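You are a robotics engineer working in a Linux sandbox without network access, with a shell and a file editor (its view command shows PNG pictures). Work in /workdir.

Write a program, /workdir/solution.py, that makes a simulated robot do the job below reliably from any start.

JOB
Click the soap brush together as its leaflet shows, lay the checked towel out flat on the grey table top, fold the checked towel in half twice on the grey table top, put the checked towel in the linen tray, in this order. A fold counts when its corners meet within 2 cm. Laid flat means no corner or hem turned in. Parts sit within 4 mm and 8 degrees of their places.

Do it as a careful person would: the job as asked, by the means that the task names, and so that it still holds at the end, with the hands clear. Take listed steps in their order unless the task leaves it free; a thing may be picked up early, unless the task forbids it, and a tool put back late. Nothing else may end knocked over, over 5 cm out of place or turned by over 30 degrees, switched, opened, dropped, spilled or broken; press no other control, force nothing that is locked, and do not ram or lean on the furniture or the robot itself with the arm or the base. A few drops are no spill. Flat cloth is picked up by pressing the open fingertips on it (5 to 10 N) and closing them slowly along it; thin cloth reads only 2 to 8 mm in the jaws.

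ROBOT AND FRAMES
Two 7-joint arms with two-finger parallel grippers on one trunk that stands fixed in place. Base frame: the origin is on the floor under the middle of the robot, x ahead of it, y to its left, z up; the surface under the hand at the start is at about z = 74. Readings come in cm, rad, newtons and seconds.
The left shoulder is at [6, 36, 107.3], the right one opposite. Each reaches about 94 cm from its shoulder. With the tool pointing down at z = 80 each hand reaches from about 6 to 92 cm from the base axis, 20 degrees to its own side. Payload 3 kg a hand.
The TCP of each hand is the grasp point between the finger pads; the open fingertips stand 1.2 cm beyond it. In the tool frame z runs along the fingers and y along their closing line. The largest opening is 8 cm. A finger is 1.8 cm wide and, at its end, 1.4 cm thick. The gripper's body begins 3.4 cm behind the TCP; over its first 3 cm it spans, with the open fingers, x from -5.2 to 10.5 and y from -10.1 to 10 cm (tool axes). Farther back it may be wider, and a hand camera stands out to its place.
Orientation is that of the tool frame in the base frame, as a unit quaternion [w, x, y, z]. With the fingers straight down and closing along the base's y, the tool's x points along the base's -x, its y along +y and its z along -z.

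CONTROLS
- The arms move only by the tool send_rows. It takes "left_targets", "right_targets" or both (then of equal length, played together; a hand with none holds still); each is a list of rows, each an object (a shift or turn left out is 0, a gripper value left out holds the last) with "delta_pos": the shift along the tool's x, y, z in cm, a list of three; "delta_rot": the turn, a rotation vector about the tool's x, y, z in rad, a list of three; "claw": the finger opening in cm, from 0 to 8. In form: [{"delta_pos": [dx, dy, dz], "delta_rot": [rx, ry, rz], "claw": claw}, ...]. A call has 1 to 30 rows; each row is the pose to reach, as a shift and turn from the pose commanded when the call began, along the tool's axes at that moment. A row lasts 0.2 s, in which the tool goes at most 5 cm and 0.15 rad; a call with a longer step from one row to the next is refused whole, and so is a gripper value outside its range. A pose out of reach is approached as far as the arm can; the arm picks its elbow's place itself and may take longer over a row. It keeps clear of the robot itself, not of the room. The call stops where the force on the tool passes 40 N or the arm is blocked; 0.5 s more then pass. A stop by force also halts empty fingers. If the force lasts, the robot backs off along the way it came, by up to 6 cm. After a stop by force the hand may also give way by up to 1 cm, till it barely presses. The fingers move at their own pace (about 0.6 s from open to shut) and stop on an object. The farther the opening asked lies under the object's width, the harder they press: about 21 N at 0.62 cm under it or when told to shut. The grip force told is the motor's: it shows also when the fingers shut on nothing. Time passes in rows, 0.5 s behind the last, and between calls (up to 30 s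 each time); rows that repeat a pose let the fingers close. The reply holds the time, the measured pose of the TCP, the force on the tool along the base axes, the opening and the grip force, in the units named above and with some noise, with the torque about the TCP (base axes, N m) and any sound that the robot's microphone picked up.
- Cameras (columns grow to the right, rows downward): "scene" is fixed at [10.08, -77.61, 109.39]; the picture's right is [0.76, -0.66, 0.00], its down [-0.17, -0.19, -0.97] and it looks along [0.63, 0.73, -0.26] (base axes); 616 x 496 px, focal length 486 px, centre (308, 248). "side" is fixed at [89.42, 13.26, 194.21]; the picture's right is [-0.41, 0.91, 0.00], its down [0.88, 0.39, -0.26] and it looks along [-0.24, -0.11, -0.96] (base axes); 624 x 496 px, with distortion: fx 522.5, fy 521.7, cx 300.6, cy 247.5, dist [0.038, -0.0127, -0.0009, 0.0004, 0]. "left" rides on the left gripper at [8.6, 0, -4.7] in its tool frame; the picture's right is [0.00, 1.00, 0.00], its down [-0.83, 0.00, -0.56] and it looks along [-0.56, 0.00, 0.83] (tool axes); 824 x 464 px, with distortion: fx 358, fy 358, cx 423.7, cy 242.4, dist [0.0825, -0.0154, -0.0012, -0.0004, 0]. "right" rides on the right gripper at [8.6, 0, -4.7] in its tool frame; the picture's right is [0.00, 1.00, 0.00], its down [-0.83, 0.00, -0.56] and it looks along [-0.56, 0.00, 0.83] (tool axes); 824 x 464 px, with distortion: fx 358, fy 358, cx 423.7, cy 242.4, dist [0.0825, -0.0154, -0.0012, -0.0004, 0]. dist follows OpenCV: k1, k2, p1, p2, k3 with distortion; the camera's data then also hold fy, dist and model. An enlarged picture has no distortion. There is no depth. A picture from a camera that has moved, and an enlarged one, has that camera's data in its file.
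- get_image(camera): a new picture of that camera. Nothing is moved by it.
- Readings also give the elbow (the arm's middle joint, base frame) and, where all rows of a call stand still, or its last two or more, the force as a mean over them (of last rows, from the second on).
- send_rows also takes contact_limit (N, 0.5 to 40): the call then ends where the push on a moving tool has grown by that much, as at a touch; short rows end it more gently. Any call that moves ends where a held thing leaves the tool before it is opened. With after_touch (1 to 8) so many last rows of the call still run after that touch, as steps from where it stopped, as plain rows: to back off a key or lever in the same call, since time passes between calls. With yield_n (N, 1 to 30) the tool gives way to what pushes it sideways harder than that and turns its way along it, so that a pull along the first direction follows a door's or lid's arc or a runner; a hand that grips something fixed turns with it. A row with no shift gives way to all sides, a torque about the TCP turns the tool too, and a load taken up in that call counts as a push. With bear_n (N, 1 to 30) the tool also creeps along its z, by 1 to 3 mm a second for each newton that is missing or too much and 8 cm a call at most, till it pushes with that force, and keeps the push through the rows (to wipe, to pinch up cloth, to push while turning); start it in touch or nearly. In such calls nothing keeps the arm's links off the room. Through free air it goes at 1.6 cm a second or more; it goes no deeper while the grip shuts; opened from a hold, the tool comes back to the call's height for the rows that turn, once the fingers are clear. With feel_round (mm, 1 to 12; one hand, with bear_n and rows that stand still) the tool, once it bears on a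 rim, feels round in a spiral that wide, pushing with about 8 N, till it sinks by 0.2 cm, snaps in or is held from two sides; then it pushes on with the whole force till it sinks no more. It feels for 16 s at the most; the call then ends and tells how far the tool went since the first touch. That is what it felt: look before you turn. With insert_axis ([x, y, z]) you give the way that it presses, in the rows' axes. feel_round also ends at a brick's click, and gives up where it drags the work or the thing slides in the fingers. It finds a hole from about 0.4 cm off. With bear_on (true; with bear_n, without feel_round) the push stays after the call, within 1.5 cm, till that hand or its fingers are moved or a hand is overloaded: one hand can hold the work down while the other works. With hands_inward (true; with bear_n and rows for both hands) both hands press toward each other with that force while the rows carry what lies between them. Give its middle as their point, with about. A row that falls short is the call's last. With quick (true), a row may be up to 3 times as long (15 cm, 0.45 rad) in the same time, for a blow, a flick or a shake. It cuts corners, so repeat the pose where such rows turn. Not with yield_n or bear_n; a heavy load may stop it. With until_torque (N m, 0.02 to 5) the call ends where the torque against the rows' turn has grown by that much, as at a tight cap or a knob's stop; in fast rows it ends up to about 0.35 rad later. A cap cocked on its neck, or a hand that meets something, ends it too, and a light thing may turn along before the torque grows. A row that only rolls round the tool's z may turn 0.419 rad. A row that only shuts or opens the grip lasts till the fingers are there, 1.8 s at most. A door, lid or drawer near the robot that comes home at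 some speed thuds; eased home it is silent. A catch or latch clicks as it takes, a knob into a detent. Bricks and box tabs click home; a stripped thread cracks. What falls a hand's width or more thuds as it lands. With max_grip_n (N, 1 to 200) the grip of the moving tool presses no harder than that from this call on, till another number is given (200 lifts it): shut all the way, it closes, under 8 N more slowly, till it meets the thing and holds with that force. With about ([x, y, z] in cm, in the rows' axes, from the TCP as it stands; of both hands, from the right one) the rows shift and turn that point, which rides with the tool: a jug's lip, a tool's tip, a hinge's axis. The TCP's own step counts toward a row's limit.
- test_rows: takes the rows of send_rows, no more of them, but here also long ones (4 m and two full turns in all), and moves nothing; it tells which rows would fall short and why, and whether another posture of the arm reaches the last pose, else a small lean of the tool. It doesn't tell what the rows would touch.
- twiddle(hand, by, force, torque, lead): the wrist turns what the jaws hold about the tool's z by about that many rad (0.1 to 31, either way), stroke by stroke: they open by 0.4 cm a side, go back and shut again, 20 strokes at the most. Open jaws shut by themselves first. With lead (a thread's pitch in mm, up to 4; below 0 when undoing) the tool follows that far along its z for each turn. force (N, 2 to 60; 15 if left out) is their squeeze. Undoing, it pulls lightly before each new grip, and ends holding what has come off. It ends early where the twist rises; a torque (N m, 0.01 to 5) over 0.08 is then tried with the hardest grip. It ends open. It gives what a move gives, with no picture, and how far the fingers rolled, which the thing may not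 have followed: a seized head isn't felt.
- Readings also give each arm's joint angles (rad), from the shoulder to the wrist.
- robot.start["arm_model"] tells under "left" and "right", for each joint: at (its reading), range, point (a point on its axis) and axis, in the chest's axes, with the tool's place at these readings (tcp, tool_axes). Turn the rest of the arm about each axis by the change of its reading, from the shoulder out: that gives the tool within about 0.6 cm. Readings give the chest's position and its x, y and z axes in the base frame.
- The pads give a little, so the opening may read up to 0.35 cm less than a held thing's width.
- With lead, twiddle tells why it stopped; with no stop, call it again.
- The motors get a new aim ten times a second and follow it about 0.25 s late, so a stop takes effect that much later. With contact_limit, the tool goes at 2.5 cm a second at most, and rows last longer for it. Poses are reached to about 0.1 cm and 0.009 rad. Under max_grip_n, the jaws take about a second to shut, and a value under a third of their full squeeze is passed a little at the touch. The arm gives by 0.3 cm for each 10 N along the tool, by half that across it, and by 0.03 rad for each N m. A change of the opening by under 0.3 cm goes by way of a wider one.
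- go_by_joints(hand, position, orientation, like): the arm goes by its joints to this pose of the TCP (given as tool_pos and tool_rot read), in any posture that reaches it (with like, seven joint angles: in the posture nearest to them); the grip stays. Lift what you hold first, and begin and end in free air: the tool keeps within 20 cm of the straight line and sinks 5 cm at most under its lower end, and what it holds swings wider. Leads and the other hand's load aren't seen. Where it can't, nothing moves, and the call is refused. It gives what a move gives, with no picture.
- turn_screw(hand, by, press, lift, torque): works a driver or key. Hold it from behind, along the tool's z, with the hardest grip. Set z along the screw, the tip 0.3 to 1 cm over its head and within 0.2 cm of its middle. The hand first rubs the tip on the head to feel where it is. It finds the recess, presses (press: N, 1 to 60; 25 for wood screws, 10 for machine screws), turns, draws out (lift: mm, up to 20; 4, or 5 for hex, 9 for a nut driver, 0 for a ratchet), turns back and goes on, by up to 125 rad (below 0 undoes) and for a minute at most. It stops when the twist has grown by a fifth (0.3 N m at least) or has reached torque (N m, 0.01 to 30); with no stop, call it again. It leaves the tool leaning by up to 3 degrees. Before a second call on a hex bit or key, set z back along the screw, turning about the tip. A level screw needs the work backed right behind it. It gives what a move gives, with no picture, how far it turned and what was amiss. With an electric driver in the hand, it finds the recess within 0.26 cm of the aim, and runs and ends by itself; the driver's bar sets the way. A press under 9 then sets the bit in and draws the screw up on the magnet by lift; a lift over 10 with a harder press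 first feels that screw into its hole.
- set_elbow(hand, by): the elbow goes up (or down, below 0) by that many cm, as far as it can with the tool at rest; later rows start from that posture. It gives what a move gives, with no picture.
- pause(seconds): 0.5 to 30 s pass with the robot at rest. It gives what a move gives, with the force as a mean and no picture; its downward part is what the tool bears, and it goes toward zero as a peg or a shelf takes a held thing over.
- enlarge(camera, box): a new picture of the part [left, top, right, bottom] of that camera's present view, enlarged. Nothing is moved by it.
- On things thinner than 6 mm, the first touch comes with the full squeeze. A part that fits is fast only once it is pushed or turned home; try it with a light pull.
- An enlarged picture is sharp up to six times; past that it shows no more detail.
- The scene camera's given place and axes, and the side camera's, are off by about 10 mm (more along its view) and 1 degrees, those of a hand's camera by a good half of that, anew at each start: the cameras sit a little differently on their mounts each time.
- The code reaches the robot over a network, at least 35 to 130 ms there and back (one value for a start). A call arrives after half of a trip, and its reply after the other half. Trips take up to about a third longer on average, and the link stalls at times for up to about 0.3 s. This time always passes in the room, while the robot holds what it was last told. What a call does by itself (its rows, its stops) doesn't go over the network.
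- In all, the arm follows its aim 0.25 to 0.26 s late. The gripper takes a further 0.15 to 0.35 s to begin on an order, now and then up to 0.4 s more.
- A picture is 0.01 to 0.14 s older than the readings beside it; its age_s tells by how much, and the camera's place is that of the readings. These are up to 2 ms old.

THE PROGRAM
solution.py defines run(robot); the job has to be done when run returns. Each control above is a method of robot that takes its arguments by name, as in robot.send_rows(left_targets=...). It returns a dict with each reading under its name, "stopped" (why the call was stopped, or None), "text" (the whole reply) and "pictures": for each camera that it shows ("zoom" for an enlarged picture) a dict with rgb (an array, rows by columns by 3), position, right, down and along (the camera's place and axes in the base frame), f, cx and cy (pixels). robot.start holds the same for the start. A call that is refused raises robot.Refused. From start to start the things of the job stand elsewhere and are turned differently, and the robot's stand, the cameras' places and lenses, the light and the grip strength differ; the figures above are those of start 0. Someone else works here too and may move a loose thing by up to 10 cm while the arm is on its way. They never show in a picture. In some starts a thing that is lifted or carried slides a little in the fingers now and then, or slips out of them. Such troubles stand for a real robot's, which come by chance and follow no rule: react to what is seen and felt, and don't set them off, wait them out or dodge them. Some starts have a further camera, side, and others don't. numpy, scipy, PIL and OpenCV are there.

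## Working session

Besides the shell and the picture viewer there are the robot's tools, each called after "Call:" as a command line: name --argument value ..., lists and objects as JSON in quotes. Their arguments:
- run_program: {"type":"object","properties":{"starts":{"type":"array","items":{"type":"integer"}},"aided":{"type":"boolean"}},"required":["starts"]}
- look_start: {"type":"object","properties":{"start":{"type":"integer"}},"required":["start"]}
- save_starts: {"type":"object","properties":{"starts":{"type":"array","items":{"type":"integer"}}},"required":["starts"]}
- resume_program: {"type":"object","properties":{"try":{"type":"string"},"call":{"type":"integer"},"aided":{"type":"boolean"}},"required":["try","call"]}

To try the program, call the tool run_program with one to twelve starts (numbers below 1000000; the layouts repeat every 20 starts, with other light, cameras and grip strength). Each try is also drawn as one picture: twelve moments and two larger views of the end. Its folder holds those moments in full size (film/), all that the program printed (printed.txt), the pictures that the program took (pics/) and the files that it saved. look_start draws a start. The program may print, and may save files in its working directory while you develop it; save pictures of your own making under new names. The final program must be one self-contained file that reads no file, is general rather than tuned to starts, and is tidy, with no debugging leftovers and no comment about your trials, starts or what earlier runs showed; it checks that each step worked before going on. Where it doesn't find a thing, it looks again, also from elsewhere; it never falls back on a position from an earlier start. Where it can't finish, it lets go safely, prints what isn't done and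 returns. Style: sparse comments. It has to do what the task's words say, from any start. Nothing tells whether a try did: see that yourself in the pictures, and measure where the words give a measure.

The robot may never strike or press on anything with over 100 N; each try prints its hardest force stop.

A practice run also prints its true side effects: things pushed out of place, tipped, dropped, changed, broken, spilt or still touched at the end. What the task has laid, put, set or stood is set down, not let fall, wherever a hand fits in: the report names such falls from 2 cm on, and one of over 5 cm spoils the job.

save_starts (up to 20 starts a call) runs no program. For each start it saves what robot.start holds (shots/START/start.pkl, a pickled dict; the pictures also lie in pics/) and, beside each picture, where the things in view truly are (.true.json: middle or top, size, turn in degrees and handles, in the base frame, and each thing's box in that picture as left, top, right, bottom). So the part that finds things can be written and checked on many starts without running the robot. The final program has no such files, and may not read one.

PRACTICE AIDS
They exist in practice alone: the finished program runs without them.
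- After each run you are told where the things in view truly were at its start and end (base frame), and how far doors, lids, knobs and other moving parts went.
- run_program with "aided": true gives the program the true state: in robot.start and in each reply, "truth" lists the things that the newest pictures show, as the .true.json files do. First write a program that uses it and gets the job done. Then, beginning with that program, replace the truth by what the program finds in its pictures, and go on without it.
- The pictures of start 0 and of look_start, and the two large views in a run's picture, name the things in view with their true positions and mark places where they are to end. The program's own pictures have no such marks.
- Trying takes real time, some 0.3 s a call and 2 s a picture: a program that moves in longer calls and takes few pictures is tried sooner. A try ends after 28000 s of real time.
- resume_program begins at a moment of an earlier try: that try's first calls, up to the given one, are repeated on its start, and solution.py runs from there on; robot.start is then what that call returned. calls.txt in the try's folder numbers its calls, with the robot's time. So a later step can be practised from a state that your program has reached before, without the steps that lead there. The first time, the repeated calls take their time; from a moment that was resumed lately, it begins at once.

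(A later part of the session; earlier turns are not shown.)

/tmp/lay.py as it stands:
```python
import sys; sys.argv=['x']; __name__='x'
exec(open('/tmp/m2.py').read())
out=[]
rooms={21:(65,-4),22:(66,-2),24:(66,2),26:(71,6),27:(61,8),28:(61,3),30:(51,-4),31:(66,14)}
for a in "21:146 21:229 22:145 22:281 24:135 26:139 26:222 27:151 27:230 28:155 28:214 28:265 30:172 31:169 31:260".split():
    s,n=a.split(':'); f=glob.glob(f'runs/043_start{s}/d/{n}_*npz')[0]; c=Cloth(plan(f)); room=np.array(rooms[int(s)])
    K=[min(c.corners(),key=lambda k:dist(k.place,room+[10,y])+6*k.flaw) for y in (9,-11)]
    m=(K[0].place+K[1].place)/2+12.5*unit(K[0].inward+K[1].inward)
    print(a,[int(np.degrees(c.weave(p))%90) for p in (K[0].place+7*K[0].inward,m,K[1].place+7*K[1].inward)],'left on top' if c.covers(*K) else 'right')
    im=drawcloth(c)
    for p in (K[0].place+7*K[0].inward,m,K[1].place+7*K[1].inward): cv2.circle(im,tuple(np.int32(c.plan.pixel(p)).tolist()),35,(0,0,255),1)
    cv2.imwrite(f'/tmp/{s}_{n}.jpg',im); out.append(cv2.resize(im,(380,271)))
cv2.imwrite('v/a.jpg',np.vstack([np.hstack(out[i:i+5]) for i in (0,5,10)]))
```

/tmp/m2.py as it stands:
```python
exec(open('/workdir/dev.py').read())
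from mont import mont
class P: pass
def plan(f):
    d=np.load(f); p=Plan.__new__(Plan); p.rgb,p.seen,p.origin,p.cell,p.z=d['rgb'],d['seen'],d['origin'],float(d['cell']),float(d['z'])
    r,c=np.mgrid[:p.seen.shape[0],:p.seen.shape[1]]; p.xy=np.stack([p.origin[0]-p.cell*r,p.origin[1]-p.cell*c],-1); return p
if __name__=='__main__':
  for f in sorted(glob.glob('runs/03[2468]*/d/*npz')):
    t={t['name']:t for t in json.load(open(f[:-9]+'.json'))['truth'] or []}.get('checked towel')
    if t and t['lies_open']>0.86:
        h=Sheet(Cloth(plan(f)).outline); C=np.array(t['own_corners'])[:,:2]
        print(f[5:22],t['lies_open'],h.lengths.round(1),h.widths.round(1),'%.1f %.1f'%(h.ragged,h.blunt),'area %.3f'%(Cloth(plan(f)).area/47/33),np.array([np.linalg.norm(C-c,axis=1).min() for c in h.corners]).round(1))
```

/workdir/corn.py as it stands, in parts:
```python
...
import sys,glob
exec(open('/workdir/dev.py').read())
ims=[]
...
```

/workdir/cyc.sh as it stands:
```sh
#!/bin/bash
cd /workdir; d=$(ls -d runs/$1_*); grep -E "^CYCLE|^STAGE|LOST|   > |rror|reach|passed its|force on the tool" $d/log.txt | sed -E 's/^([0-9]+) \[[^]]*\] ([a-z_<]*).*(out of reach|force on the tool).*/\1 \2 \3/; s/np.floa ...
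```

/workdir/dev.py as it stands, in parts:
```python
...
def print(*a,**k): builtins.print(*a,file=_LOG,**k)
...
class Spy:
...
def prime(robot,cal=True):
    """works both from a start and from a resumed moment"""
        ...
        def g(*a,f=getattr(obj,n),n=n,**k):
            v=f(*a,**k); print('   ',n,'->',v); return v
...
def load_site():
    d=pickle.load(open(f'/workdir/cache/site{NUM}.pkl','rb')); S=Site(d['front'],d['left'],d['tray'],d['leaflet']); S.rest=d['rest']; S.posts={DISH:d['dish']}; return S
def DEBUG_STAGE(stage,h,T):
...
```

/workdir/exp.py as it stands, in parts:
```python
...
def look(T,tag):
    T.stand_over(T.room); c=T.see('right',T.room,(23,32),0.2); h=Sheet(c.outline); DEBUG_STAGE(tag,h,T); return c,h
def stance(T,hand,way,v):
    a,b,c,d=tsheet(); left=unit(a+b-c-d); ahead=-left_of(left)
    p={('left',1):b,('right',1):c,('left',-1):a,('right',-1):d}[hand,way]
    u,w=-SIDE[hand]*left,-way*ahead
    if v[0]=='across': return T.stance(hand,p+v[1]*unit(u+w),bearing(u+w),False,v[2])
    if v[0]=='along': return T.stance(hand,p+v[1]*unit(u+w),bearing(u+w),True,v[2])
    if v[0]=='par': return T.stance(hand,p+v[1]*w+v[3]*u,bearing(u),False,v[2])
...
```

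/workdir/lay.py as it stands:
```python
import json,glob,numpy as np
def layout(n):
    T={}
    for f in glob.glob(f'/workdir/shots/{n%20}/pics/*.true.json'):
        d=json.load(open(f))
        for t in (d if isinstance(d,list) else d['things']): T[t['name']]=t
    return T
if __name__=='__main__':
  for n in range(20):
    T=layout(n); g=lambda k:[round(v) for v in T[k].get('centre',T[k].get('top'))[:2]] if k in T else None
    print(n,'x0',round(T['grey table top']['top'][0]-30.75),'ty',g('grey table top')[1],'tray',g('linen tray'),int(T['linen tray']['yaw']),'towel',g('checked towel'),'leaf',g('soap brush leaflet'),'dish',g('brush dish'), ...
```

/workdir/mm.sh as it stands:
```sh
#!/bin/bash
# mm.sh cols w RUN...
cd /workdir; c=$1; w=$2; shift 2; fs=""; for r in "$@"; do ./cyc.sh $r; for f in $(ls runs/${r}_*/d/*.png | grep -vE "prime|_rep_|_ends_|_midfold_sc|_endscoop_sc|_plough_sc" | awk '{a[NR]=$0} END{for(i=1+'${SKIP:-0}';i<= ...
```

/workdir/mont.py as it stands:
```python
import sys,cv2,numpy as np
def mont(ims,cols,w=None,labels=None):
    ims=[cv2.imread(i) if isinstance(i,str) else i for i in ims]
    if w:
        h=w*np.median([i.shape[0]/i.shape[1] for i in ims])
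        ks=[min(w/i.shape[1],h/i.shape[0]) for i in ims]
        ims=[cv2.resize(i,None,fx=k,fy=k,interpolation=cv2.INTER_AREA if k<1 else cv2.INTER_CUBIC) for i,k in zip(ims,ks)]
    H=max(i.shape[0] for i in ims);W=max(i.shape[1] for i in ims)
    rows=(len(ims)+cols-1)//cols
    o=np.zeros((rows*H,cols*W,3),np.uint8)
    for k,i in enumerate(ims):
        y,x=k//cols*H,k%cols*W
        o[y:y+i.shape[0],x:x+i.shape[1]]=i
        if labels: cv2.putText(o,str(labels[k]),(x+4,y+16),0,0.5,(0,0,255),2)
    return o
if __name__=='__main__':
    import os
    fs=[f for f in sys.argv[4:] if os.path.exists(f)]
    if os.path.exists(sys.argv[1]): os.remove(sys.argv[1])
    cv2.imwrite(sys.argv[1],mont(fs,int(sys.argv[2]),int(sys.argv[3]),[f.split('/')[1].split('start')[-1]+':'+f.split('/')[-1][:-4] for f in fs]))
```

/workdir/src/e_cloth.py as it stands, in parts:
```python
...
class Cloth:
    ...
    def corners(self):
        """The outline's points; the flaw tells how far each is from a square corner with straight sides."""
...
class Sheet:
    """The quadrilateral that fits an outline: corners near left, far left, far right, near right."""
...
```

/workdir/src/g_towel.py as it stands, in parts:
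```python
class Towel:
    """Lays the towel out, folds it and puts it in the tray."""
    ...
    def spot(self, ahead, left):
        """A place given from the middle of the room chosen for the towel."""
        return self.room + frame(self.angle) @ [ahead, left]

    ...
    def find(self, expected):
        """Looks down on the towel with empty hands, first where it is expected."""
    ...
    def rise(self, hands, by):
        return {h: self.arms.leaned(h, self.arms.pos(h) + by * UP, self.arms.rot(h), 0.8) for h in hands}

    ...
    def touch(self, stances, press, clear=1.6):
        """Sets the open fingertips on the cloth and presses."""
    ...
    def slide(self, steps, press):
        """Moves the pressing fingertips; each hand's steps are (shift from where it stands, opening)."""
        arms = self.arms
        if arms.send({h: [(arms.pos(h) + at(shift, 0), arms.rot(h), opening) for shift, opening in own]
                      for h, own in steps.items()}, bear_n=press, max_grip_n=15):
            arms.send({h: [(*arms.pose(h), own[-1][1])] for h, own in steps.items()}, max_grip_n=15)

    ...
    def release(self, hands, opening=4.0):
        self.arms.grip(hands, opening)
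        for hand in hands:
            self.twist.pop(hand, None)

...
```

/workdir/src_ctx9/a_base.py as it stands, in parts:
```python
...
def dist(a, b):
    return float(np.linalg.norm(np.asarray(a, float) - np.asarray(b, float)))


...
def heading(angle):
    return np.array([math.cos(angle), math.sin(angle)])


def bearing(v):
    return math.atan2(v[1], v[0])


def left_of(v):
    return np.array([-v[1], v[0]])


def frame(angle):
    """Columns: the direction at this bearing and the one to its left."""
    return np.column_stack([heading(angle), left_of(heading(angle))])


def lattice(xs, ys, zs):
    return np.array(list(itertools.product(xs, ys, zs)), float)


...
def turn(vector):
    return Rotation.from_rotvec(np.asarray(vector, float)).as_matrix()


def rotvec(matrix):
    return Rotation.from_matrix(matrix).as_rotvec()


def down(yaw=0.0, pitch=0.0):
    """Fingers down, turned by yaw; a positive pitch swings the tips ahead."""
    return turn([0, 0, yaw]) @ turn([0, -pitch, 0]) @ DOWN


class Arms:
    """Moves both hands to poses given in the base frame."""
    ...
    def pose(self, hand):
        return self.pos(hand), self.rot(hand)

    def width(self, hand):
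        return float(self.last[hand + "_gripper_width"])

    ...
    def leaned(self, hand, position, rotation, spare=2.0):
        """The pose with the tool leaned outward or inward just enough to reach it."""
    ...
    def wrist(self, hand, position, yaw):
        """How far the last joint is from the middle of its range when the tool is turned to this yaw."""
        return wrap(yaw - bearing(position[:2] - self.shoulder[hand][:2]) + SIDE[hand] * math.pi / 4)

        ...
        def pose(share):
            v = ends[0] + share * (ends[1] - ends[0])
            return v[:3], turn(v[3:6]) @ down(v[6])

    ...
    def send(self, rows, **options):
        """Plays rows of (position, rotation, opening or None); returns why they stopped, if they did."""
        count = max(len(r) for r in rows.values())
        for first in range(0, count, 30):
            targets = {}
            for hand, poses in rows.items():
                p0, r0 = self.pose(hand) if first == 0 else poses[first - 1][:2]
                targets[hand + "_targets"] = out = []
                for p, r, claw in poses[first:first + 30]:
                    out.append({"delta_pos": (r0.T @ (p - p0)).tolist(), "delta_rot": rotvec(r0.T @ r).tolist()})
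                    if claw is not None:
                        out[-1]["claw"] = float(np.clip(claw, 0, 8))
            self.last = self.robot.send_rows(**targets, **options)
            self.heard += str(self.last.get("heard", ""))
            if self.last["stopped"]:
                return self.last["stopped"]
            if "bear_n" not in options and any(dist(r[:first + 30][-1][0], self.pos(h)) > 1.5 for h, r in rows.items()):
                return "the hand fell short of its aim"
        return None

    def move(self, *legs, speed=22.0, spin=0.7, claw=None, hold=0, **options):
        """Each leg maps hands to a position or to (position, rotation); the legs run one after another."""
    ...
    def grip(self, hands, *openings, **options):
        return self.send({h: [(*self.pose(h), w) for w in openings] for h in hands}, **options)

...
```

```bash
cd /workdir && for f in $(grep -l "put_in_tray" runs/*/log.txt); do echo -n "$f: " | cut -c6-18 | tr -d '\n'; grep -E "^STAGE|take_hold<put_in|slide<put_in" $f | grep -B1 -A1 "put_in" | sed -E 's/.*(w[0-9.]+) g.*/\1/; s/.*SPREAD/S/; s/^STAGE.*open/o/' | tr '\n' ' ' | cut -c1-330; echo; done; sed -n 47,61p exp.py; sed -n 113,127p exp.py; sed -n 263,266p exp.py
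```

```text
032_start20/l
056_start24/l
084_start62/lS 1.5 [ 0.1  0.   0.  -0.1] w0.79 w0.72 S 1.5 [ 0.1  0.   0.1 -0.2] 

084_start65/lS 1.5 [-0.1 -0.   0.1  0.1] w0.73 w0.71 S 1.5 [ 0.2  0.3 -0.5  0. ] 

109_start79/l
110_start79/l
111_start79/l
112_start79/l
113_start79/l
def tray(R,T,pack,along,depth,opening,rel):
    A=T.arms; hand,inward='right',bearing(pack.left); layers(pack.left)
    place=pack.corners[2:].mean(0)+depth*pack.left; middle,angle=T.site.tray
    T.pinch({hand:T.stance(hand,place,inward,along,opening,angle-inward+0.6)},clear=3,press=10)
    lift=[(place+4*pack.left,6,inward),(place+14*pack.left,18,inward),(place+12*pack.left,26,inward),(middle+12*heading(angle),26,angle)]
    T.carry(*({hand:T.holding(hand,*s)} for s in lift),speed=15,hold=3)
    sidepic(R,A.pos(hand)-10*UP,17)
    n=23.8-depth-along*opening/2
    path=[(12,n+3),(9,n-0.5),(15-n,6.5),(11-n,2.6 if rel=='air' else 1.8)]
    T.carry(*({hand:T.holding(hand,middle+a*heading(angle),z,angle,('tray',))} for a,z in path),speed=12)
    if rel=='air': T.release([hand],7)
    else:
        A.grip([hand],0,0,0,opening,bear_n=3); T.twist.clear()
        if along: A.go(hand,A.pos(hand)-at(heading(angle),0)*opening/2,speed=6,bear_n=3)
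    c=T.find(middle); DEBUG_STAGE('t',Sheet(c.outline),T); layers(heading(angle))
def scoop(R,T,pack,edge,op,share,way,path,press=8):
    A=T.arms; hand,inward="right",bearing(pack.left); layers(pack.left)
    place=pack.corners[2:].mean(0)+(edge+op/2)*pack.left; middle,angle=T.site.tray
    later=angle+math.pi*(way>0); s=T.stance(hand,place,inward,True,op,later-inward+0.4); T.touch({hand:s},press,3); p0,r0=A.pose(hand)
    ws=[*np.arange(op-0.45,1.5,-0.45)]
    rows=[(p0+at(pack.left,0)*share*(op-w0)/2,r0,w) for w0,w in zip([op]+ws,ws+[ws[-1]])]
    st=A.send({hand:rows+[(rows[-1][0],r0,0)]*2},bear_n=press,max_grip_n=15); w=A.width(hand)
    A.move(T.rise([hand],0.8),claw={hand:0},hold=2,max_grip_n=16); print('   > shut',w,A.width(hand),st); T.twist[hand]=s[2]
    lift=[(place+5*pack.left,6,inward),(place+14*pack.left,18,inward),(place+12*pack.left,26,inward),(middle+way*path[0][0]*heading(angle),26,later)]
    T.carry(*({hand:T.holding(hand,*s)} for s in lift),speed=15,hold=3)
    sidepic(R,A.pos(hand)-12*UP,16); print('   > z',np.array(TR['checked towel']['own_corners'])[:,2]-A.pos(hand)[2]+1.2,A.width(hand))
    n=23.6-edge-op
    T.carry(*({hand:T.holding(hand,middle+way*a*heading(angle),z,later,('tray',))} for a,z in path),speed=12)
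    T.release([hand],5)
    c=T.find(middle); DEBUG_STAGE('t',Sheet(c.outline),T); layers(heading(angle))
def frontcam(T,p):
    T.arms.go('left',T.arms.leaned('left',at(p+[-27,1],83),down(0,0.72)),claw=8)
def frontpic(T,p,z0=-0.5,z1=5,half=5):
    T.eyes.look('left',at(p,74)+lattice((-8.5,0),(-half,half),(z0,z1)))
```

```bash
cd /workdir && cat >> exp.py <<'EOF'
def tryscoop(R,T,hand,edge,back,take,op,press,roll,stop,later=math.pi+0.4,lift=2.5):
    A=T.arms; inward=bearing(back); s=T.stance(hand,edge+(take-op/2)*back,inward,True,op,later-inward)
    S={hand:(s[0],turn(at(-roll*left_of(back),0))@s[1],*s[2:])}; T.touch(S,press,3)
    ws=np.linspace(op,stop,int((op-stop)/0.45)+1)[1:]; e=(op-stop)/2*back
    T.slide({hand:[((op-w)/2*back,w) for w in ws]+[(e,stop),(e,0),(e,0)]},press); w=[A.width(hand)]
    A.move(T.rise([hand],0.8),claw={hand:0},hold=2,max_grip_n=16); w.append(A.width(hand)); T.twist[hand]=s[2]
    if lift: A.go(hand,A.pos(hand)+lift*UP,A.pos(hand)+lift*UP,A.pos(hand)+lift*UP,A.pos(hand),speed=8); w.append(A.width(hand))
    print('   > ',(take,op,press,roll,stop),w); return w[-1]
EOF
cat > solution.py <<'EOF'
exec(open('/workdir/dev.py').read()); exec(open('/workdir/exp.py').read())
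@guarded
def run(robot):
    SHOW.clear(); R,A,E=prime(robot); T=Towel(A,E,load_site()); m=T.spot(-6,-12)
    for v in [(5.2,5.5,8,0,1.9),(3.4,4.5,8,0.05,1.9),(4.4,5.5,8,0.05,1.9),(6.0,7,8,0.04,1.9),(5.2,6.5,8,0.04,1.9),(6.8,8,8,0.04,1.9),(2.6,4,8,0.06,1.9),(5.2,5.5,8,0,3.0)]:
        print('CYCLE'); h=Sheet(T.find(m).outline); DEBUG_STAGE(2,h,T); m=h.middle
        tryscoop(R,T,'right',h.corners[:2].mean(0),-h.left,*v); T.release(['right'],5)
    h=Sheet(T.find(m).outline); DEBUG_STAGE(2,h,T)
EOF
```

```text
(no output)
```

Call:
resume_program --try "109_start79" --call 232 --aided true

```text
start 79: the program ran to its end; ended at 595 s after 86 calls; force stops 0; side effects: none; picture: runs/114_start79/film.png
truly, at the start (base frame, cm): brush dish middle [82.0, 11.7, 75.0], turned 114.0 degrees; bristle head middle [58.4, 31.6, 76.1], turned -90.0 degrees; brush seal middle [83.3, 28.8, 74.9], turned -125.0 degrees; soap chamber middle [70.7, 13.5, 76.2], turned 113.0 degrees; push top middle [62.0, 24.0, 74.9], turned 41.0 degrees; checked towel middle [72.6, -1.7, 75.9], its own corners [[69.1, 10.2, 74.1], [76.8, 2.4, 74.1], [79.7, -0.7, 74.1], [63.6, -15.9, 74.1]], 24% lying open; grey table top top [82.7, -4.8, 74.0], turned -90.0 degrees; linen tray top [73.9, -39.5, 74.6], turned -94.0 degrees; ring rest middle [83.3, 28.8, 74.3], turned -125.0 degrees; linen tray middle [73.9, -39.5, 75.4], turned -94.0 degrees
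truly, at the end (base frame, cm): brush dish middle [70.4, 38.1, 75.0], turned 109.0 degrees; bristle head middle [70.3, 38.2, 76.9], turned -91.0 degrees; brush seal middle [70.3, 38.2, 77.9], turned -124.0 degrees; soap chamber middle [70.3, 38.2, 80.4], turned 170.0 degrees; push top middle [70.3, 38.2, 82.9], turned 41.0 degrees; checked towel middle [65.0, -11.1, 74.4], its own corners [[57.7, -20.4, 75.0], [57.6, -22.0, 75.3], [56.9, -23.1, 74.6], [57.2, -22.9, 74.1]], 25% lying open; grey table top top [82.7, -4.8, 74.0], turned -90.0 degrees; linen tray top [73.9, -39.5, 74.6], turned -94.0 degrees
```

```bash
cd /workdir && SKIP=0 ./mm.sh 5 330 114
```

```text
C;STAGE 2 @006 mid[ -6. -12.] L[23.7 23.5] W[16.7 16.7] r0.3 b0.2 a0.256 open 0.25 SPREAD 1.3 [ 0.4 0.1 -0.3 -0.1]; (5.2, 5.5, 8, 0, 1.9) [1.22, 0.96, 0.96];
C;STAGE 2 @016 mid[ -5. -12.] L[23.2 22.8] W[16.5 16.8] r0.7 b0.5 a0.248 open 0.25 SPREAD 1.3 [ 0.4 0. -0.3 -0.1]; (3.4, 4.5, 8, 0.05, 1.9) [0.35, 0.35, 0.33];
C;STAGE 2 @026 mid[ -5. -12.] L[23.2 23. ] W[16.5 16.8] r0.5 b0.4 a0.251 open 0.26 SPREAD 1.8 [ 0.9 -0.1 -0.5 -0.3]; (4.4, 5.5, 8, 0.05, 1.9) [0.62, 0.6, 0.6];
C;STAGE 2 @036 mid[ -5. -12.] L[23.4 23.4] W[16.6 16.9] r0.5 b0.5 a0.254 open 0.25 SPREAD 2.1 [ 1.1 0. -0.7 -0.5]; (6.0, 7, 8, 0.04, 1.9) [0.53, 0.53, 0.53];
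C;STAGE 2 @046 mid[ -5. -12.] L[23.8 23.6] W[16.7 16.9] r0.6 b0.5 a0.258 open 0.26 SPREAD 2.4 [ 1.4 -0. -0.8 -0.6]; (5.2, 6.5, 8, 0.04, 1.9) [0.76, 0.59, 0.54];
C;STAGE 2 @056 mid[ -5. -12.] L[23.9 23.6] W[16.7 17. ] r0.7 b0.6 a0.257 open 0.26 SPREAD 2.4 [ 1.4 0. -0.8 -0.7]; (6.8, 8, 8, 0.04, 1.9) [0.69, 0.68, 0.68];
C;STAGE 2 @066 mid[ -5. -12.] L[23.6 23. ] W[16.6 17. ] r1.0 b0.4 a0.254 open 0.25 SPREAD 2.7 [ 1.5 0.1 -0.9 -0.7]; (2.6, 4, 8, 0.06, 1.9) [1.13, 0.91, 0.89];
C;STAGE 2 @076 mid[ -6. -12.] L[24. 23.6] W[16.6 16.9] r0.8 b0.6 a0.258 open 0.26 SPREAD 2.7 [ 1.5 0.1 -0.9 -0.7]; (5.2, 5.5, 8, 0, 3.0) [0.39, 0.43, 0.43];STAGE 2 @086 mid[ -6. -10.] L[24.2 23.9] W[16.4 17. ] r0.5 b0.4 a0.259 open 0.25 SPREAD 2.8 [ 1.7 0.1 -1. -0.8];
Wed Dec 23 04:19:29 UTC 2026
```

```bash
cd /workdir && for f in $(grep -lE "<tray |\] tray |\] scoop " runs/*/log.txt); do r=$(echo $f | cut -c6-8); echo -n "$r "; ./cyc.sh $r | tr -d '\n' | cut -c1-420; echo; done; ls runs/070_start*/ | head -20
```

```text
039 STAGE 0 @006 mid[-2.9 -3.4] L[24. 24.3] W[16.9 16.9] rag 0.4 bl 0.5 | open 0.26 d01 0.8 d23 1.5 d03 0.8 d12 0.7 ;C (True, 3.8, 6, 'press');along [-0.1 0.6 0.4 -0.8] across [ 0.3 -0. -0.6 0.3] z [0.5 0.4 0.2 0.1] max 1.5;pinched r 0.69/17;STAGE t @021 mid[ 12.8 -38.3] L[21.5 22. ] W[16.6 16.5] rag 0.8 bl 0.6 | open 0.23 d01 2.0 d23 2.7 d03 3.9 d12 2.8 ;along [ 0.9 2.2 -0.2 -2.8] across [ 0.2 -0.6 0.7 -0.2] z [2. 0.8 0

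040 STAGE 0 @006 mid[-2.9 -3.4] L[24.1 24.3] W[17. 16.9] rag 0.4 bl 0.5 | open 0.26 d01 0.8 d23 1.5 d03 0.8 d12 0.7 ;C (True, 3.0, 4.6, 'air');along [-0.1 0.6 0.4 -0.8] across [ 0.3 -0. -0.6 0.3] z [0.5 0.4 0.2 0.1] max 1.5;pinched r 0.9/15;STAGE t @020 mid[ 10.6 -37.9] L[23.2 22.6] W[16.8 16.5] rag 0.7 bl 0.7 | open 0.25 d01 1.4 d23 1.5 d03 1.6 d12 0.9 ;along [-0.7 0.6 -0. 0.2] across [ 0.4 -0.1 0.6 -0.9] z [1. 1.1 0.9 

041 STAGE 0 @006 mid[-2.9 -3.4] L[24.1 24.3] W[16.9 16.9] rag 0.4 bl 0.5 | open 0.26 d01 0.8 d23 1.5 d03 0.8 d12 0.7 ;C (False, 1.6, 5, 'air');along [-0.1 0.6 0.4 -0.8] across [ 0.3 -0. -0.6 0.3] z [0.5 0.4 0.2 0.1] max 1.5;pinched r 0.22/13;STAGE t @019 mid[ 11.9 -37. ] L[23.4 23.2] W[18.3 17.9] rag 6.1 bl 7.3 | open 0.21 d01 7.0 d23 10.5 d03 5.8 d12 8.5 ;along [-1. 5.3 1.5 -5.8] across [ 0.1 -2.5 5. -2.6] z [2.4 0.9 1.

042 STAGE 0 @006 mid[-2.8 -3.4] L[24.1 24.3] W[17. 16.9] rag 0.4 bl 0.5 | open 0.26 d01 0.8 d23 1.5 d03 0.8 d12 0.7 ;C (True, 2.0, 5, 'air');along [-0.1 0.6 0.4 -0.8] across [ 0.3 -0. -0.6 0.3] z [0.5 0.4 0.2 0.1] max 1.5;pinched r 0.43/15;STAGE t @020 mid[ 11.4 -37.7] L[23.1 23.6] W[19.3 16.3] rag 1.3 bl 1.3 | open 0.27 d01 3.6 d23 0.6 d03 3.3 d12 1.3 ;along [-0.9 1.2 0. -0.4] across [ 1.9 -0.7 -0.4 -0.8] z [2.6 1.2 0.8

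057 STAGE a @006 mid[-3. -3.] L[24.1 24.2] W[17. 16.8] r0.6 b0.2 a0.264 open 0.26 SPREAD 2.0 [ 0.8 0.6 -0.2 -1.2];C 0;along [ 0.8 0.6 -0.2 -1.2] across [ 0.2 -0.4 -0.3 0.4] z [0.2 0.1 0.1 0.2] max 2.0;shut 0.46 0.52 None;z [-21. -21.5 -21.5 -21.7] 0.51;STAGE t @022 mid[ 14. -40.] L[22.7 22.8] W[17. 17.1] r0.7 b0.9 a0.251 open 0.25 SPREAD 4.9 [-3.1 0.2 1.1 1.7];along [ 3.2 -0.3 -1.1 -1.7] across [ 0.9 -1.8 0.4 0.4] z [0.7

058 STAGE a @006 mid[-3. -3.] L[24.1 24.2] W[17. 16.9] r0.6 b0.2 a0.264 open 0.26 SPREAD 2.0 [ 0.8 0.6 -0.2 -1.2];C 1;along [ 0.8 0.6 -0.2 -1.2] across [ 0.2 -0.4 -0.3 0.4] z [0.2 0.1 0.1 0.2] max 2.0;shut 0.73 0.71 None;z [-17.17 -17.17 -17.77 -23.87] 0.69;STAGE t @022 mid[ 15. -39.] L[22.6 20.3] W[17.1 17.2] r1.2 b1.3 a0.232 open 0.23 SPREAD 3.4 [-1.3 -0.4 0.5 1.2];along [ 1.3 0.4 -0.4 -1.3] across [ 0.3 0.2 1.4 -1.9] 

059 STAGE a @006 mid[-3. -3.] L[24.1 24.2] W[17. 16.9] r0.6 b0.2 a0.264 open 0.26 SPREAD 2.0 [ 0.8 0.6 -0.2 -1.2];C 2;along [ 0.8 0.6 -0.2 -1.2] across [ 0.2 -0.4 -0.3 0.4] z [0.2 0.1 0.1 0.2] max 2.0;shut 0.78 0.65 None;z [-17.28 -17.48 -17.98 -23.68] 0.65;STAGE t @022 mid[ 16. -40.] L[22.2 20.3] W[17.1 16.5] r0.8 b0.7 a0.227 open 0.23 SPREAD 2.0 [-0.9 -0. -0. 0.9];along [ 0.9 0. 0. -1. ] across [ 0.3 0.3 -0.2 -0.4] z [

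060 STAGE a @006 mid[-3. -3.] L[24.1 24.2] W[17. 16.9] r0.6 b0.2 a0.264 open 0.26 SPREAD 2.0 [ 0.8 0.6 -0.2 -1.2];C 0;along [ 0.8 0.6 -0.2 -1.2] across [ 0.2 -0.4 -0.3 0.4] z [0.2 0.1 0.1 0.2] max 2.0;shut 0.43 0.5 None;z [-21. -21.5 -21.5 -21.3] 0.49;STAGE t @020 mid[ 12. -40.] L[23.1 23.3] W[16.8 16.8] r1.1 b0.4 a0.253 open 0.25 SPREAD 2.3 [-1. -0.5 0.3 1.2];along [ 1. 0.5 -0.3 -1.2] across [ 0.3 -0.6 -0.1 0.4] z [0.7 

061 STAGE a @006 mid[-3. -3.] L[24.1 24.2] W[17. 16.9] r0.6 b0.2 a0.264 open 0.26 SPREAD 2.0 [ 0.8 0.6 -0.2 -1.2];C 1;along [ 0.8 0.6 -0.2 -1.2] across [ 0.2 -0.4 -0.3 0.4] z [0.2 0.1 0.1 0.2] max 2.0;shut 0.45 0.49 None;z [-21.19 -21.59 -21.59 -21.69] 0.46;STAGE t @019 mid[ 13. -39.] L[23.8 24. ] W[17.1 16.7] r0.4 b0.5 a0.260 open 0.26 SPREAD 0.9 [-0. -0.1 0. 0.1];along [-0. 0.1 0. -0.1] across [-0.5 0.2 0. 0.3] z [1.1 

062 STAGE a @006 mid[-3. -3.] L[24.1 24.2] W[17. 16.9] r0.6 b0.2 a0.264 open 0.26 SPREAD 2.0 [ 0.8 0.6 -0.2 -1.2];C 2;along [ 0.8 0.6 -0.2 -1.2] across [ 0.2 -0.4 -0.3 0.4] z [0.2 0.1 0.1 0.2] max 2.0;shut 0.46 0.5 None;z [-21.37 -21.57 -21.57 -21.67] 0.44;STAGE t @019 mid[ 13. -39.] L[24.4 23.8] W[17.2 16.9] r0.5 b0.5 a0.265 open 0.26 SPREAD 2.2 [ 1.2 0.4 -0.6 -1. ];along [-1.2 -0.4 0.6 1. ] across [-0.5 0.6 -0.1 -0. ] 

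calls.txt
d
film
film.png
log.txt
pics
printed.txt
solution.py
```

```bash
cd /workdir && cat >> exp.py <<'EOF'
def swing(R,T,h,a0,l0,ang,at_l=5.4,hand='right',press=2,step=1.4):
    A=T.arms; P=h.middle+a0*h.ahead+l0*h.left; q=h.middle+(h.widths.mean()/2+0.9)*h.ahead+at_l*h.left; yaw=bearing(h.ahead)
    yaw+=min((0,math.pi),key=lambda t:abs(A.wrist(hand,q,yaw+t+ang/2)))
    s=(at(q+1.2*h.ahead,74+TIP),down(yaw),0,8); T.touch({hand:s},press,2); z=A.pos(hand)[2]
    n=int(abs(ang)*dist(q,P)/step)+1
    st=A.send({hand:[(at(P+frame(t)@(q-P),z),down(yaw+t),None) for t in np.linspace(0,ang,n+1)]},bear_n=press)
    A.go(hand,A.pos(hand)+at(frame(ang)@h.ahead*1.5,0.3),speed=8)
    m=P+frame(ang)@(h.middle-P); g=Sheet(T.find(m).outline); DEBUG_STAGE(2,g,T)
    print('   > want',m,'got',g.middle,'turned',round(math.degrees((bearing(g.left)-bearing(h.left))%math.pi)),st); return g
EOF
cat > solution.py <<'EOF'
exec(open('/workdir/dev.py').read()); exec(open('/workdir/exp.py').read())
@guarded
def run(robot):
    SHOW.clear(); R,A,E=prime(robot); T=Towel(A,E,load_site()); m=T.spot(-6,-12); print('   > front',T.site.front)
    h=Sheet(T.see('right',m,(23,32),0.2).outline); DEBUG_STAGE(2,h,T)
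    swing(R,T,h,-3,-5.5,1.5)
EOF
```

```text
(no output)
```

Call:
resume_program --try "109_start79" --call 232 --aided true

```text
start 79: the program ran to its end; ended at 417 s after 12 calls; force stops 0; side effects: none; picture: runs/115_start79/film.png
truly, at the start (base frame, cm): brush dish middle [82.0, 11.7, 75.0], turned 114.0 degrees; bristle head middle [58.4, 31.6, 76.1], turned -90.0 degrees; brush seal middle [83.3, 28.8, 74.9], turned -125.0 degrees; soap chamber middle [70.7, 13.5, 76.2], turned 113.0 degrees; push top middle [62.0, 24.0, 74.9], turned 41.0 degrees; checked towel middle [72.6, -1.7, 75.9], its own corners [[69.1, 10.2, 74.1], [76.8, 2.4, 74.1], [79.7, -0.7, 74.1], [63.6, -15.9, 74.1]], 24% lying open; grey table top top [82.7, -4.8, 74.0], turned -90.0 degrees; linen tray top [73.9, -39.5, 74.6], turned -94.0 degrees; ring rest middle [83.3, 28.8, 74.3], turned -125.0 degrees; linen tray middle [73.9, -39.5, 75.4], turned -94.0 degrees
truly, at the end (base frame, cm): brush dish middle [70.4, 38.1, 75.0], turned 109.0 degrees; bristle head middle [70.3, 38.2, 76.9], turned -91.0 degrees; brush seal middle [70.3, 38.2, 77.9], turned -124.0 degrees; soap chamber middle [70.3, 38.2, 80.4], turned 170.0 degrees; push top middle [70.3, 38.2, 82.9], turned 41.0 degrees; checked towel middle [56.2, -15.9, 73.4], its own corners [[64.3, -25.4, 75.2], [64.5, -25.9, 75.2], [64.7, -26.4, 74.4], [64.6, -26.1, 74.1]], 21% lying open; grey table top top [82.7, -4.8, 74.0], turned -90.0 degrees; linen tray top [73.9, -39.5, 74.6], turned -94.0 degrees
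```

```bash
cd /workdir && ./cyc.sh 115; python3 mont.py v/a.jpg 3 520 runs/115_start79/d/*find_right.png runs/115_start79/film/11*
```

```text
front 51.95;STAGE 2 @004 mid[ -6. -12.] L[23.7 23.6] W[16.8 16.7] r0.3 b0.3 a0.256 open 0.25 SPREAD 1.3 [ 0.4 0.1 -0.3 -0.1];STAGE 2 @012 mid[-12. -15.] L[15.6 16.6] W[16.7 16.7] r1.4 b1.7 a0.171 open 0.21 SPREAD 1.3 [ 0.3 0. -0.3 -0.1];want [ 57.04 -15.31] got [ 59.05 -16.44] turned 75 None;
```

View /workdir/v/a.jpg

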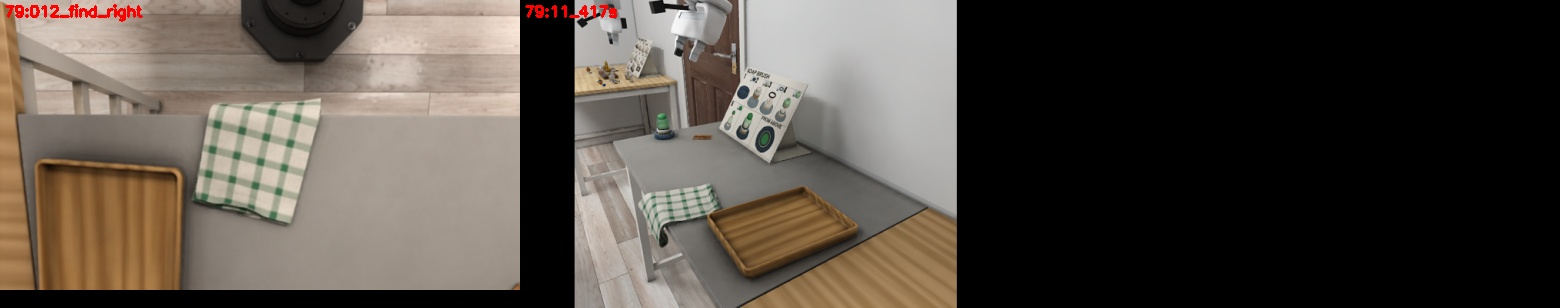

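```bash
cd /workdir && cat >> exp.py <<'EOF'
def shove(R,T,h,d,half,run,hand='right',press=2,look=True):
    A=T.arms; q=h.middle-(half+0.9)*d; yaw=bearing(d)
    yaw+=min((0,math.pi),key=lambda t:abs(A.wrist(hand,q,yaw+t)))
    s=(at(q-1.8*d,74+TIP),down(yaw),0,8); T.touch({hand:s},press,2); z=A.pos(hand)[2]
    st=A.send({hand:[(at(q+t*d,z),down(yaw),None) for t in np.linspace(-1,run,int(run/1.2)+3)]},bear_n=press)
    A.go(hand,A.pos(hand)+at(-d*1.5,0.3),speed=8)
    m=h.middle+run*d; g=Sheet(T.find(m).outline); DEBUG_STAGE(2,g,T)
    print('   > want',m,'got',g.middle,'bearing',round(math.degrees(bearing(g.left))),st); return g
def sandwich(R,T,y,alpha,gap=0.4,hand='right',roll=1):
    A=T.arms; z=np.array([math.cos(alpha),0,-math.sin(alpha)]); r=turn([0,-(math.pi/2-alpha),0])@down(roll*math.pi/2)
    p=np.array([T.site.front-gap,y,74.0])-TIP*z
    A.go(hand,(p+[-7,0,10],r),p+[-7,0,0],claw=8); A.go(hand,p,speed=8,hold=1)
    cam=lambda:T.eyes.look('left',p+lattice((-5,5),(-3,3),(-4,4)))
    cam(); A.grip([hand],0,max_grip_n=16); cam(); print('   > w',A.width(hand),np.round(A.last[hand+'_joint angles'],1)); T.twist[hand]=roll*math.pi/2
EOF
cat > solution.py <<'EOF'
exec(open('/workdir/dev.py').read()); exec(open('/workdir/exp.py').read())
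@guarded
def run(robot):
    SHOW.clear(); R,A,E=prime(robot); T=Towel(A,E,load_site()); m=T.spot(-6,-12); print('   > front',T.site.front)
    h=Sheet(T.see('right',m,(23,32),0.2).outline); DEBUG_STAGE(2,h,T)
    h=shove(R,T,h,h.ahead,8.4,8)
    h=swing(R,T,h,-3,-5.5,1.7)
    h=shove(R,T,h,heading(math.pi),h.lengths.mean()/2,h.middle[0]-h.lengths.mean()/2-T.site.front+3.2)
    A.go('left',A.leaned('left',np.array([T.site.front-3,h.middle[1]+30,84]),down(-1.57,0.72)),claw=8)
    sandwich(R,T,h.middle[1],0.6)
EOF
```

```text
(no output)
```

Call:
resume_program --try "109_start79" --call 232 --aided true

```text
start 79: the program ran to its end; ended at 454 s after 34 calls; force stops 2, the hardest at 40 N; side effects: check towel is still touched; picture: runs/116_start79/film.png
truly, at the start (base frame, cm): brush dish middle [82.0, 11.7, 75.0], turned 114.0 degrees; bristle head middle [58.4, 31.6, 76.1], turned -90.0 degrees; brush seal middle [83.3, 28.8, 74.9], turned -125.0 degrees; soap chamber middle [70.7, 13.5, 76.2], turned 113.0 degrees; push top middle [62.0, 24.0, 74.9], turned 41.0 degrees; checked towel middle [72.6, -1.7, 75.9], its own corners [[69.1, 10.2, 74.1], [76.8, 2.4, 74.1], [79.7, -0.7, 74.1], [63.6, -15.9, 74.1]], 24% lying open; grey table top top [82.7, -4.8, 74.0], turned -90.0 degrees; linen tray top [73.9, -39.5, 74.6], turned -94.0 degrees; ring rest middle [83.3, 28.8, 74.3], turned -125.0 degrees; linen tray middle [73.9, -39.5, 75.4], turned -94.0 degrees
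truly, at the end (base frame, cm): brush dish middle [70.4, 38.1, 75.0], turned 109.0 degrees; bristle head middle [70.3, 38.2, 76.9], turned -91.0 degrees; brush seal middle [70.3, 38.2, 77.9], turned -124.0 degrees; soap chamber middle [70.3, 38.2, 80.4], turned 170.0 degrees; push top middle [70.3, 38.2, 82.9], turned 41.0 degrees; checked towel middle [54.8, -17.4, 72.9], its own corners [[63.3, -24.9, 75.1], [63.9, -25.3, 75.2], [64.5, -25.7, 74.5], [64.3, -25.4, 74.1]], 18% lying open; grey table top top [82.7, -4.8, 74.0], turned -90.0 degrees; linen tray top [73.9, -39.5, 74.6], turned -94.0 degrees; linen tray middle [73.9, -39.5, 75.4], turned -94.0 degrees; ring rest middle [83.3, 28.8, 74.3], turned -125.0 degrees
```

```bash
cd /workdir && ./cyc.sh 116; tail -5 runs/116_start79/log.txt | cut -c1-200; python3 mont.py v/a.jpg 3 520 runs/116_start79/d/*find_right.png runs/116_start79/d/*sandw*.png runs/116_start79/film/11*
```

```text
front 51.95;STAGE 2 @004 mid[ -6. -12.] L[23.7 23.6] W[16.8 16.7] r0.3 b0.3 a0.256 open 0.25 SPREAD 1.3 [ 0.4 0.1 -0.3 -0.1];8 shove force on the tool;STAGE 2 @012 mid[ -4. -12.] L[23.7 23.5] W[16.7 16.6] r0.3 b0.2 a0.255 open 0.25 SPREAD 1.3 [ 0.4 -0. -0.3 -0.1];want [ 73.28 -12.94] got [ 66.95 -13.27] bearing 90 stopped in row 5 (right hand): the force on the tool passed its limit at 40 N (the readings are from after the stop); the commanded pose is now the measured one;STAGE 2 @020 mid[-11. -16.] L[16.7 17.1] W[16.7 16.7] r0.3 b0.3 a0.183 open 0.22 SPREAD 1.2 [ 0.3 0. -0.3 -0.1];want [ 58.11 -16.5 ] got [ 59.86 -17.01] turned 87 None;25 shove force on the tool;STAGE 2 @028 mid[-13. -16.] L[16.7 16.6] W[13.9 14. ] r0.5 b0.2 a0.151 open 0.18 SPREAD 1.3 [ 0.4 0. -0.4 -0.1];want [ 57.21 -17.01] got [ 58.39 -17.19] bearing 90 None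;w 1.17 [-0.2 0.6 0.6 2.5 -2.6 1. 1.2];
29 [50|443.6]  l:[48.8,12.8,84.0] w7.97 g0 F[-1,0,1] stops so far: 2, the hardest at 40 N
30 [52|448.3] sandwich r:[43.4,-17.1,74.8] w7.95 g0 F[0,0,1] stops so far: 2, the hardest at 40 N
31 [54|450.1] sandwich r:[50.6,-17.2,74.6] w7.95 g0 F[-1,0,0] stops so far: 2, the hardest at 40 N
33 [64|454.1] sandwich r:[50.0,-17.2,74.6] w1.17 g12 F[-12,0,2] stops so far: 2, the hardest at 40 N
   > w 1.17 [-0.2  0.6  0.6  2.5 -2.6  1.   1.2]
```

View /workdir/v/a.jpg

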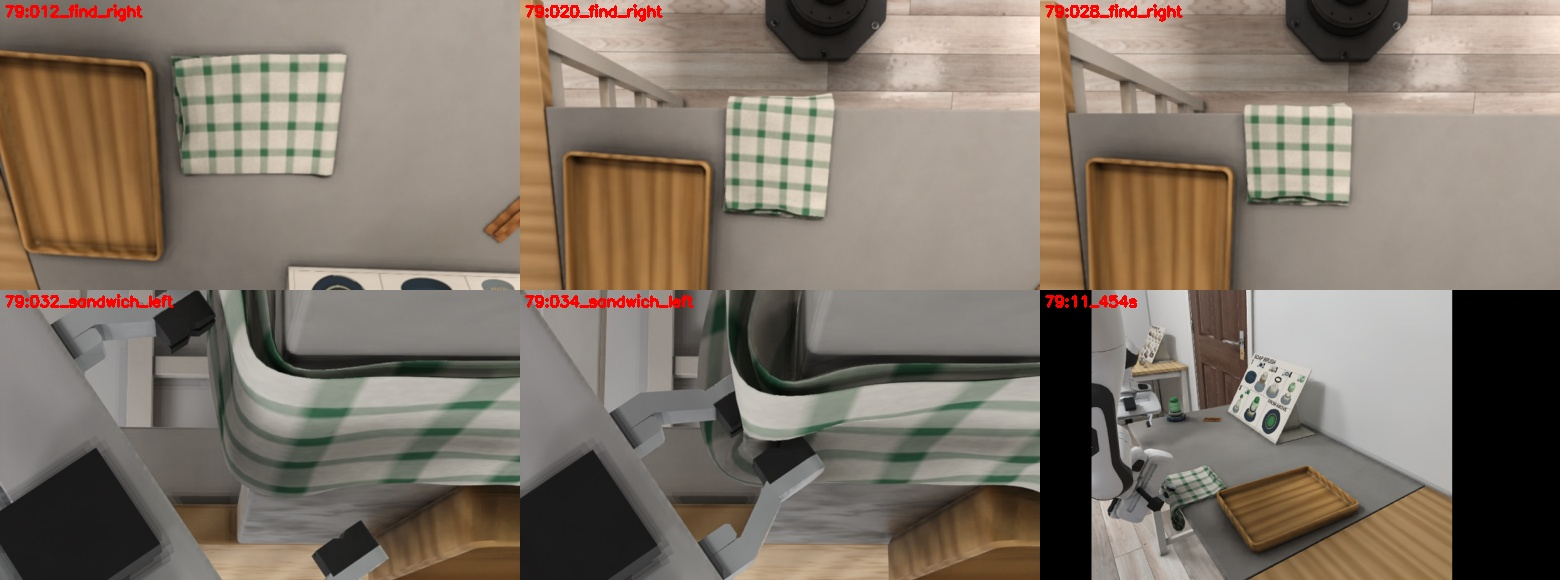

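```bash
cd /workdir && python3 - <<'EOF'
import lay,json
L=json.load(open('cache/leaf.json'))
for n in range(20):
    T=lay.layout(n); T.update(L.get(str(n),{})); tb=T['grey table top']['top']; t=T['linen tray']; c=t.get('top',t.get('centre')); lf=T.get('soap brush leaflet',{}).get('centre',[0,0])
    f=tb[0]-30.75; print(n,f'front {f:.0f} trayL {c[1]+11.25:.0f} trayx {c[0]-f:.0f} yaw {t["yaw"]+90:.0f} left-trayL {tb[1]+48-c[1]-11.25:.0f} leaf {lf[0]-9.9-f:.0f} {lf[1]-c[1]-11.25:.0f}',end=' | ' if n%2==0 else '\n')
EOF
cat > solution.py <<'EOF'
exec(open('/workdir/dev.py').read())
@guarded
def run(robot):
    A=Arms(robot); A.move({'left':(np.array([58,46,112.]),down())})
    for y in (-20,-10,0):
        A.go('right',(np.array([40,y,100.]),down()))
        for front in (32,38):
            out=[]
            for roll in (1,-1):
                for alpha in (0.2,0.4,0.6,0.8):
                    r=turn([0,-(math.pi/2-alpha),0])@down(roll*math.pi/2); p=np.array([front-0.4,y,74.0])-TIP*r[:,2]; p0,r0=A.pose('right')
                    rows=[{"delta_pos":(r0.T@(q-p0)).tolist(),"delta_rot":rotvec(r0.T@s).tolist()} for q,s in((p0,down(roll*math.pi/2)),(p+[0,0,14],r),(p+[-4,0,10],r),(p+[-4,0,0],r),(p,r))]
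                    print(y,front,roll,alpha,robot.test_rows(right_targets=rows)['text'][:170].replace('\n',' '))
EOF
```

```text
0 front 42 trayL -18 trayx 30 yaw -2 left-trayL 71 leaf 38 44 | 1 front 47 trayL -31 trayx 25 yaw -9 left-trayL 69 leaf 36 32
2 front 47 trayL -29 trayx 25 yaw 7 left-trayL 67 leaf 40 35 | 3 front 42 trayL -16 trayx 24 yaw 1 left-trayL 69 leaf 40 39
4 front 47 trayL -26 trayx 32 yaw -11 left-trayL 69 leaf 40 43 | 5 front 37 trayL -32 trayx 22 yaw 5 left-trayL 70 leaf 39 43
6 front 52 trayL -21 trayx 31 yaw -3 left-trayL 69 leaf 41 45 | 7 front 42 trayL -19 trayx 20 yaw 5 left-trayL 67 leaf 42 39
8 front 42 trayL -24 trayx 22 yaw 8 left-trayL 67 leaf 38 34 | 9 front 42 trayL -20 trayx 30 yaw 7 left-trayL 68 leaf 37 41
10 front 32 trayL -31 trayx 21 yaw 3 left-trayL 69 leaf 38 43 | 11 front 47 trayL -13 trayx 26 yaw -3 left-trayL 66 leaf 39 28
12 front 32 trayL -29 trayx 19 yaw 8 left-trayL 67 leaf 41 35 | 13 front 42 trayL -31 trayx 30 yaw -3 left-trayL 69 leaf 41 41
14 front 37 trayL -31 trayx 26 yaw 10 left-trayL 69 leaf 41 41 | 15 front 42 trayL -28 trayx 32 yaw 3 left-trayL 71 leaf 39 37
16 front 47 trayL -18 trayx 23 yaw -5 left-trayL 71 leaf 38 34 | 17 front 47 trayL -29 trayx 21 yaw -1 left-trayL 72 leaf 37 36
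18 front 42 trayL -39 trayx 32 yaw 3 left-trayL 72 leaf 40 41 | 19 front 52 trayL -28 trayx 22 yaw -4 left-trayL 71 leaf 39 43
```

Call:
run_program --starts '[19]' --aided true

```text
start 19: the program ran to its end; ended at 14 s after 52 calls; force stops 0; side effects: none; picture: runs/117_start19/film.png
truly, at the start (base frame, cm): brush dish middle [82.0, 11.7, 75.0], turned 114.0 degrees; bristle head middle [58.4, 31.6, 76.1], turned -90.0 degrees; brush seal middle [83.3, 28.8, 74.9], turned -125.0 degrees; soap chamber middle [70.7, 13.5, 76.2], turned 113.0 degrees; push top middle [62.0, 24.0, 74.9], turned 41.0 degrees; checked towel middle [72.6, -1.7, 75.9], its own corners [[69.1, 10.2, 74.1], [76.8, 2.4, 74.1], [79.7, -0.7, 74.1], [63.7, -15.9, 74.1]], 24% lying open; grey table top top [82.8, -4.8, 74.0], turned -90.0 degrees; linen tray top [73.9, -39.5, 74.6], turned -94.0 degrees; linen tray middle [73.9, -39.5, 75.4], turned -94.0 degrees; ring rest middle [83.3, 28.8, 74.3], turned -125.0 degrees
truly, at the end (base frame, cm): brush dish middle [82.0, 11.7, 75.0], turned 114.0 degrees; bristle head middle [58.4, 31.6, 76.1], turned -90.0 degrees; brush seal middle [83.3, 28.8, 74.9], turned -125.0 degrees; soap chamber middle [70.7, 13.5, 76.2], turned 113.0 degrees; push top middle [62.0, 24.0, 74.9], turned 41.0 degrees; checked towel middle [72.6, -1.7, 75.9], its own corners [[69.1, 10.2, 74.1], [76.8, 2.4, 74.1], [79.7, -0.7, 74.1], [63.7, -15.9, 74.1]], 24% lying open; grey table top top [82.8, -4.8, 74.0], turned -90.0 degrees; linen tray top [73.9, -39.5, 74.6], turned -94.0 degrees
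```

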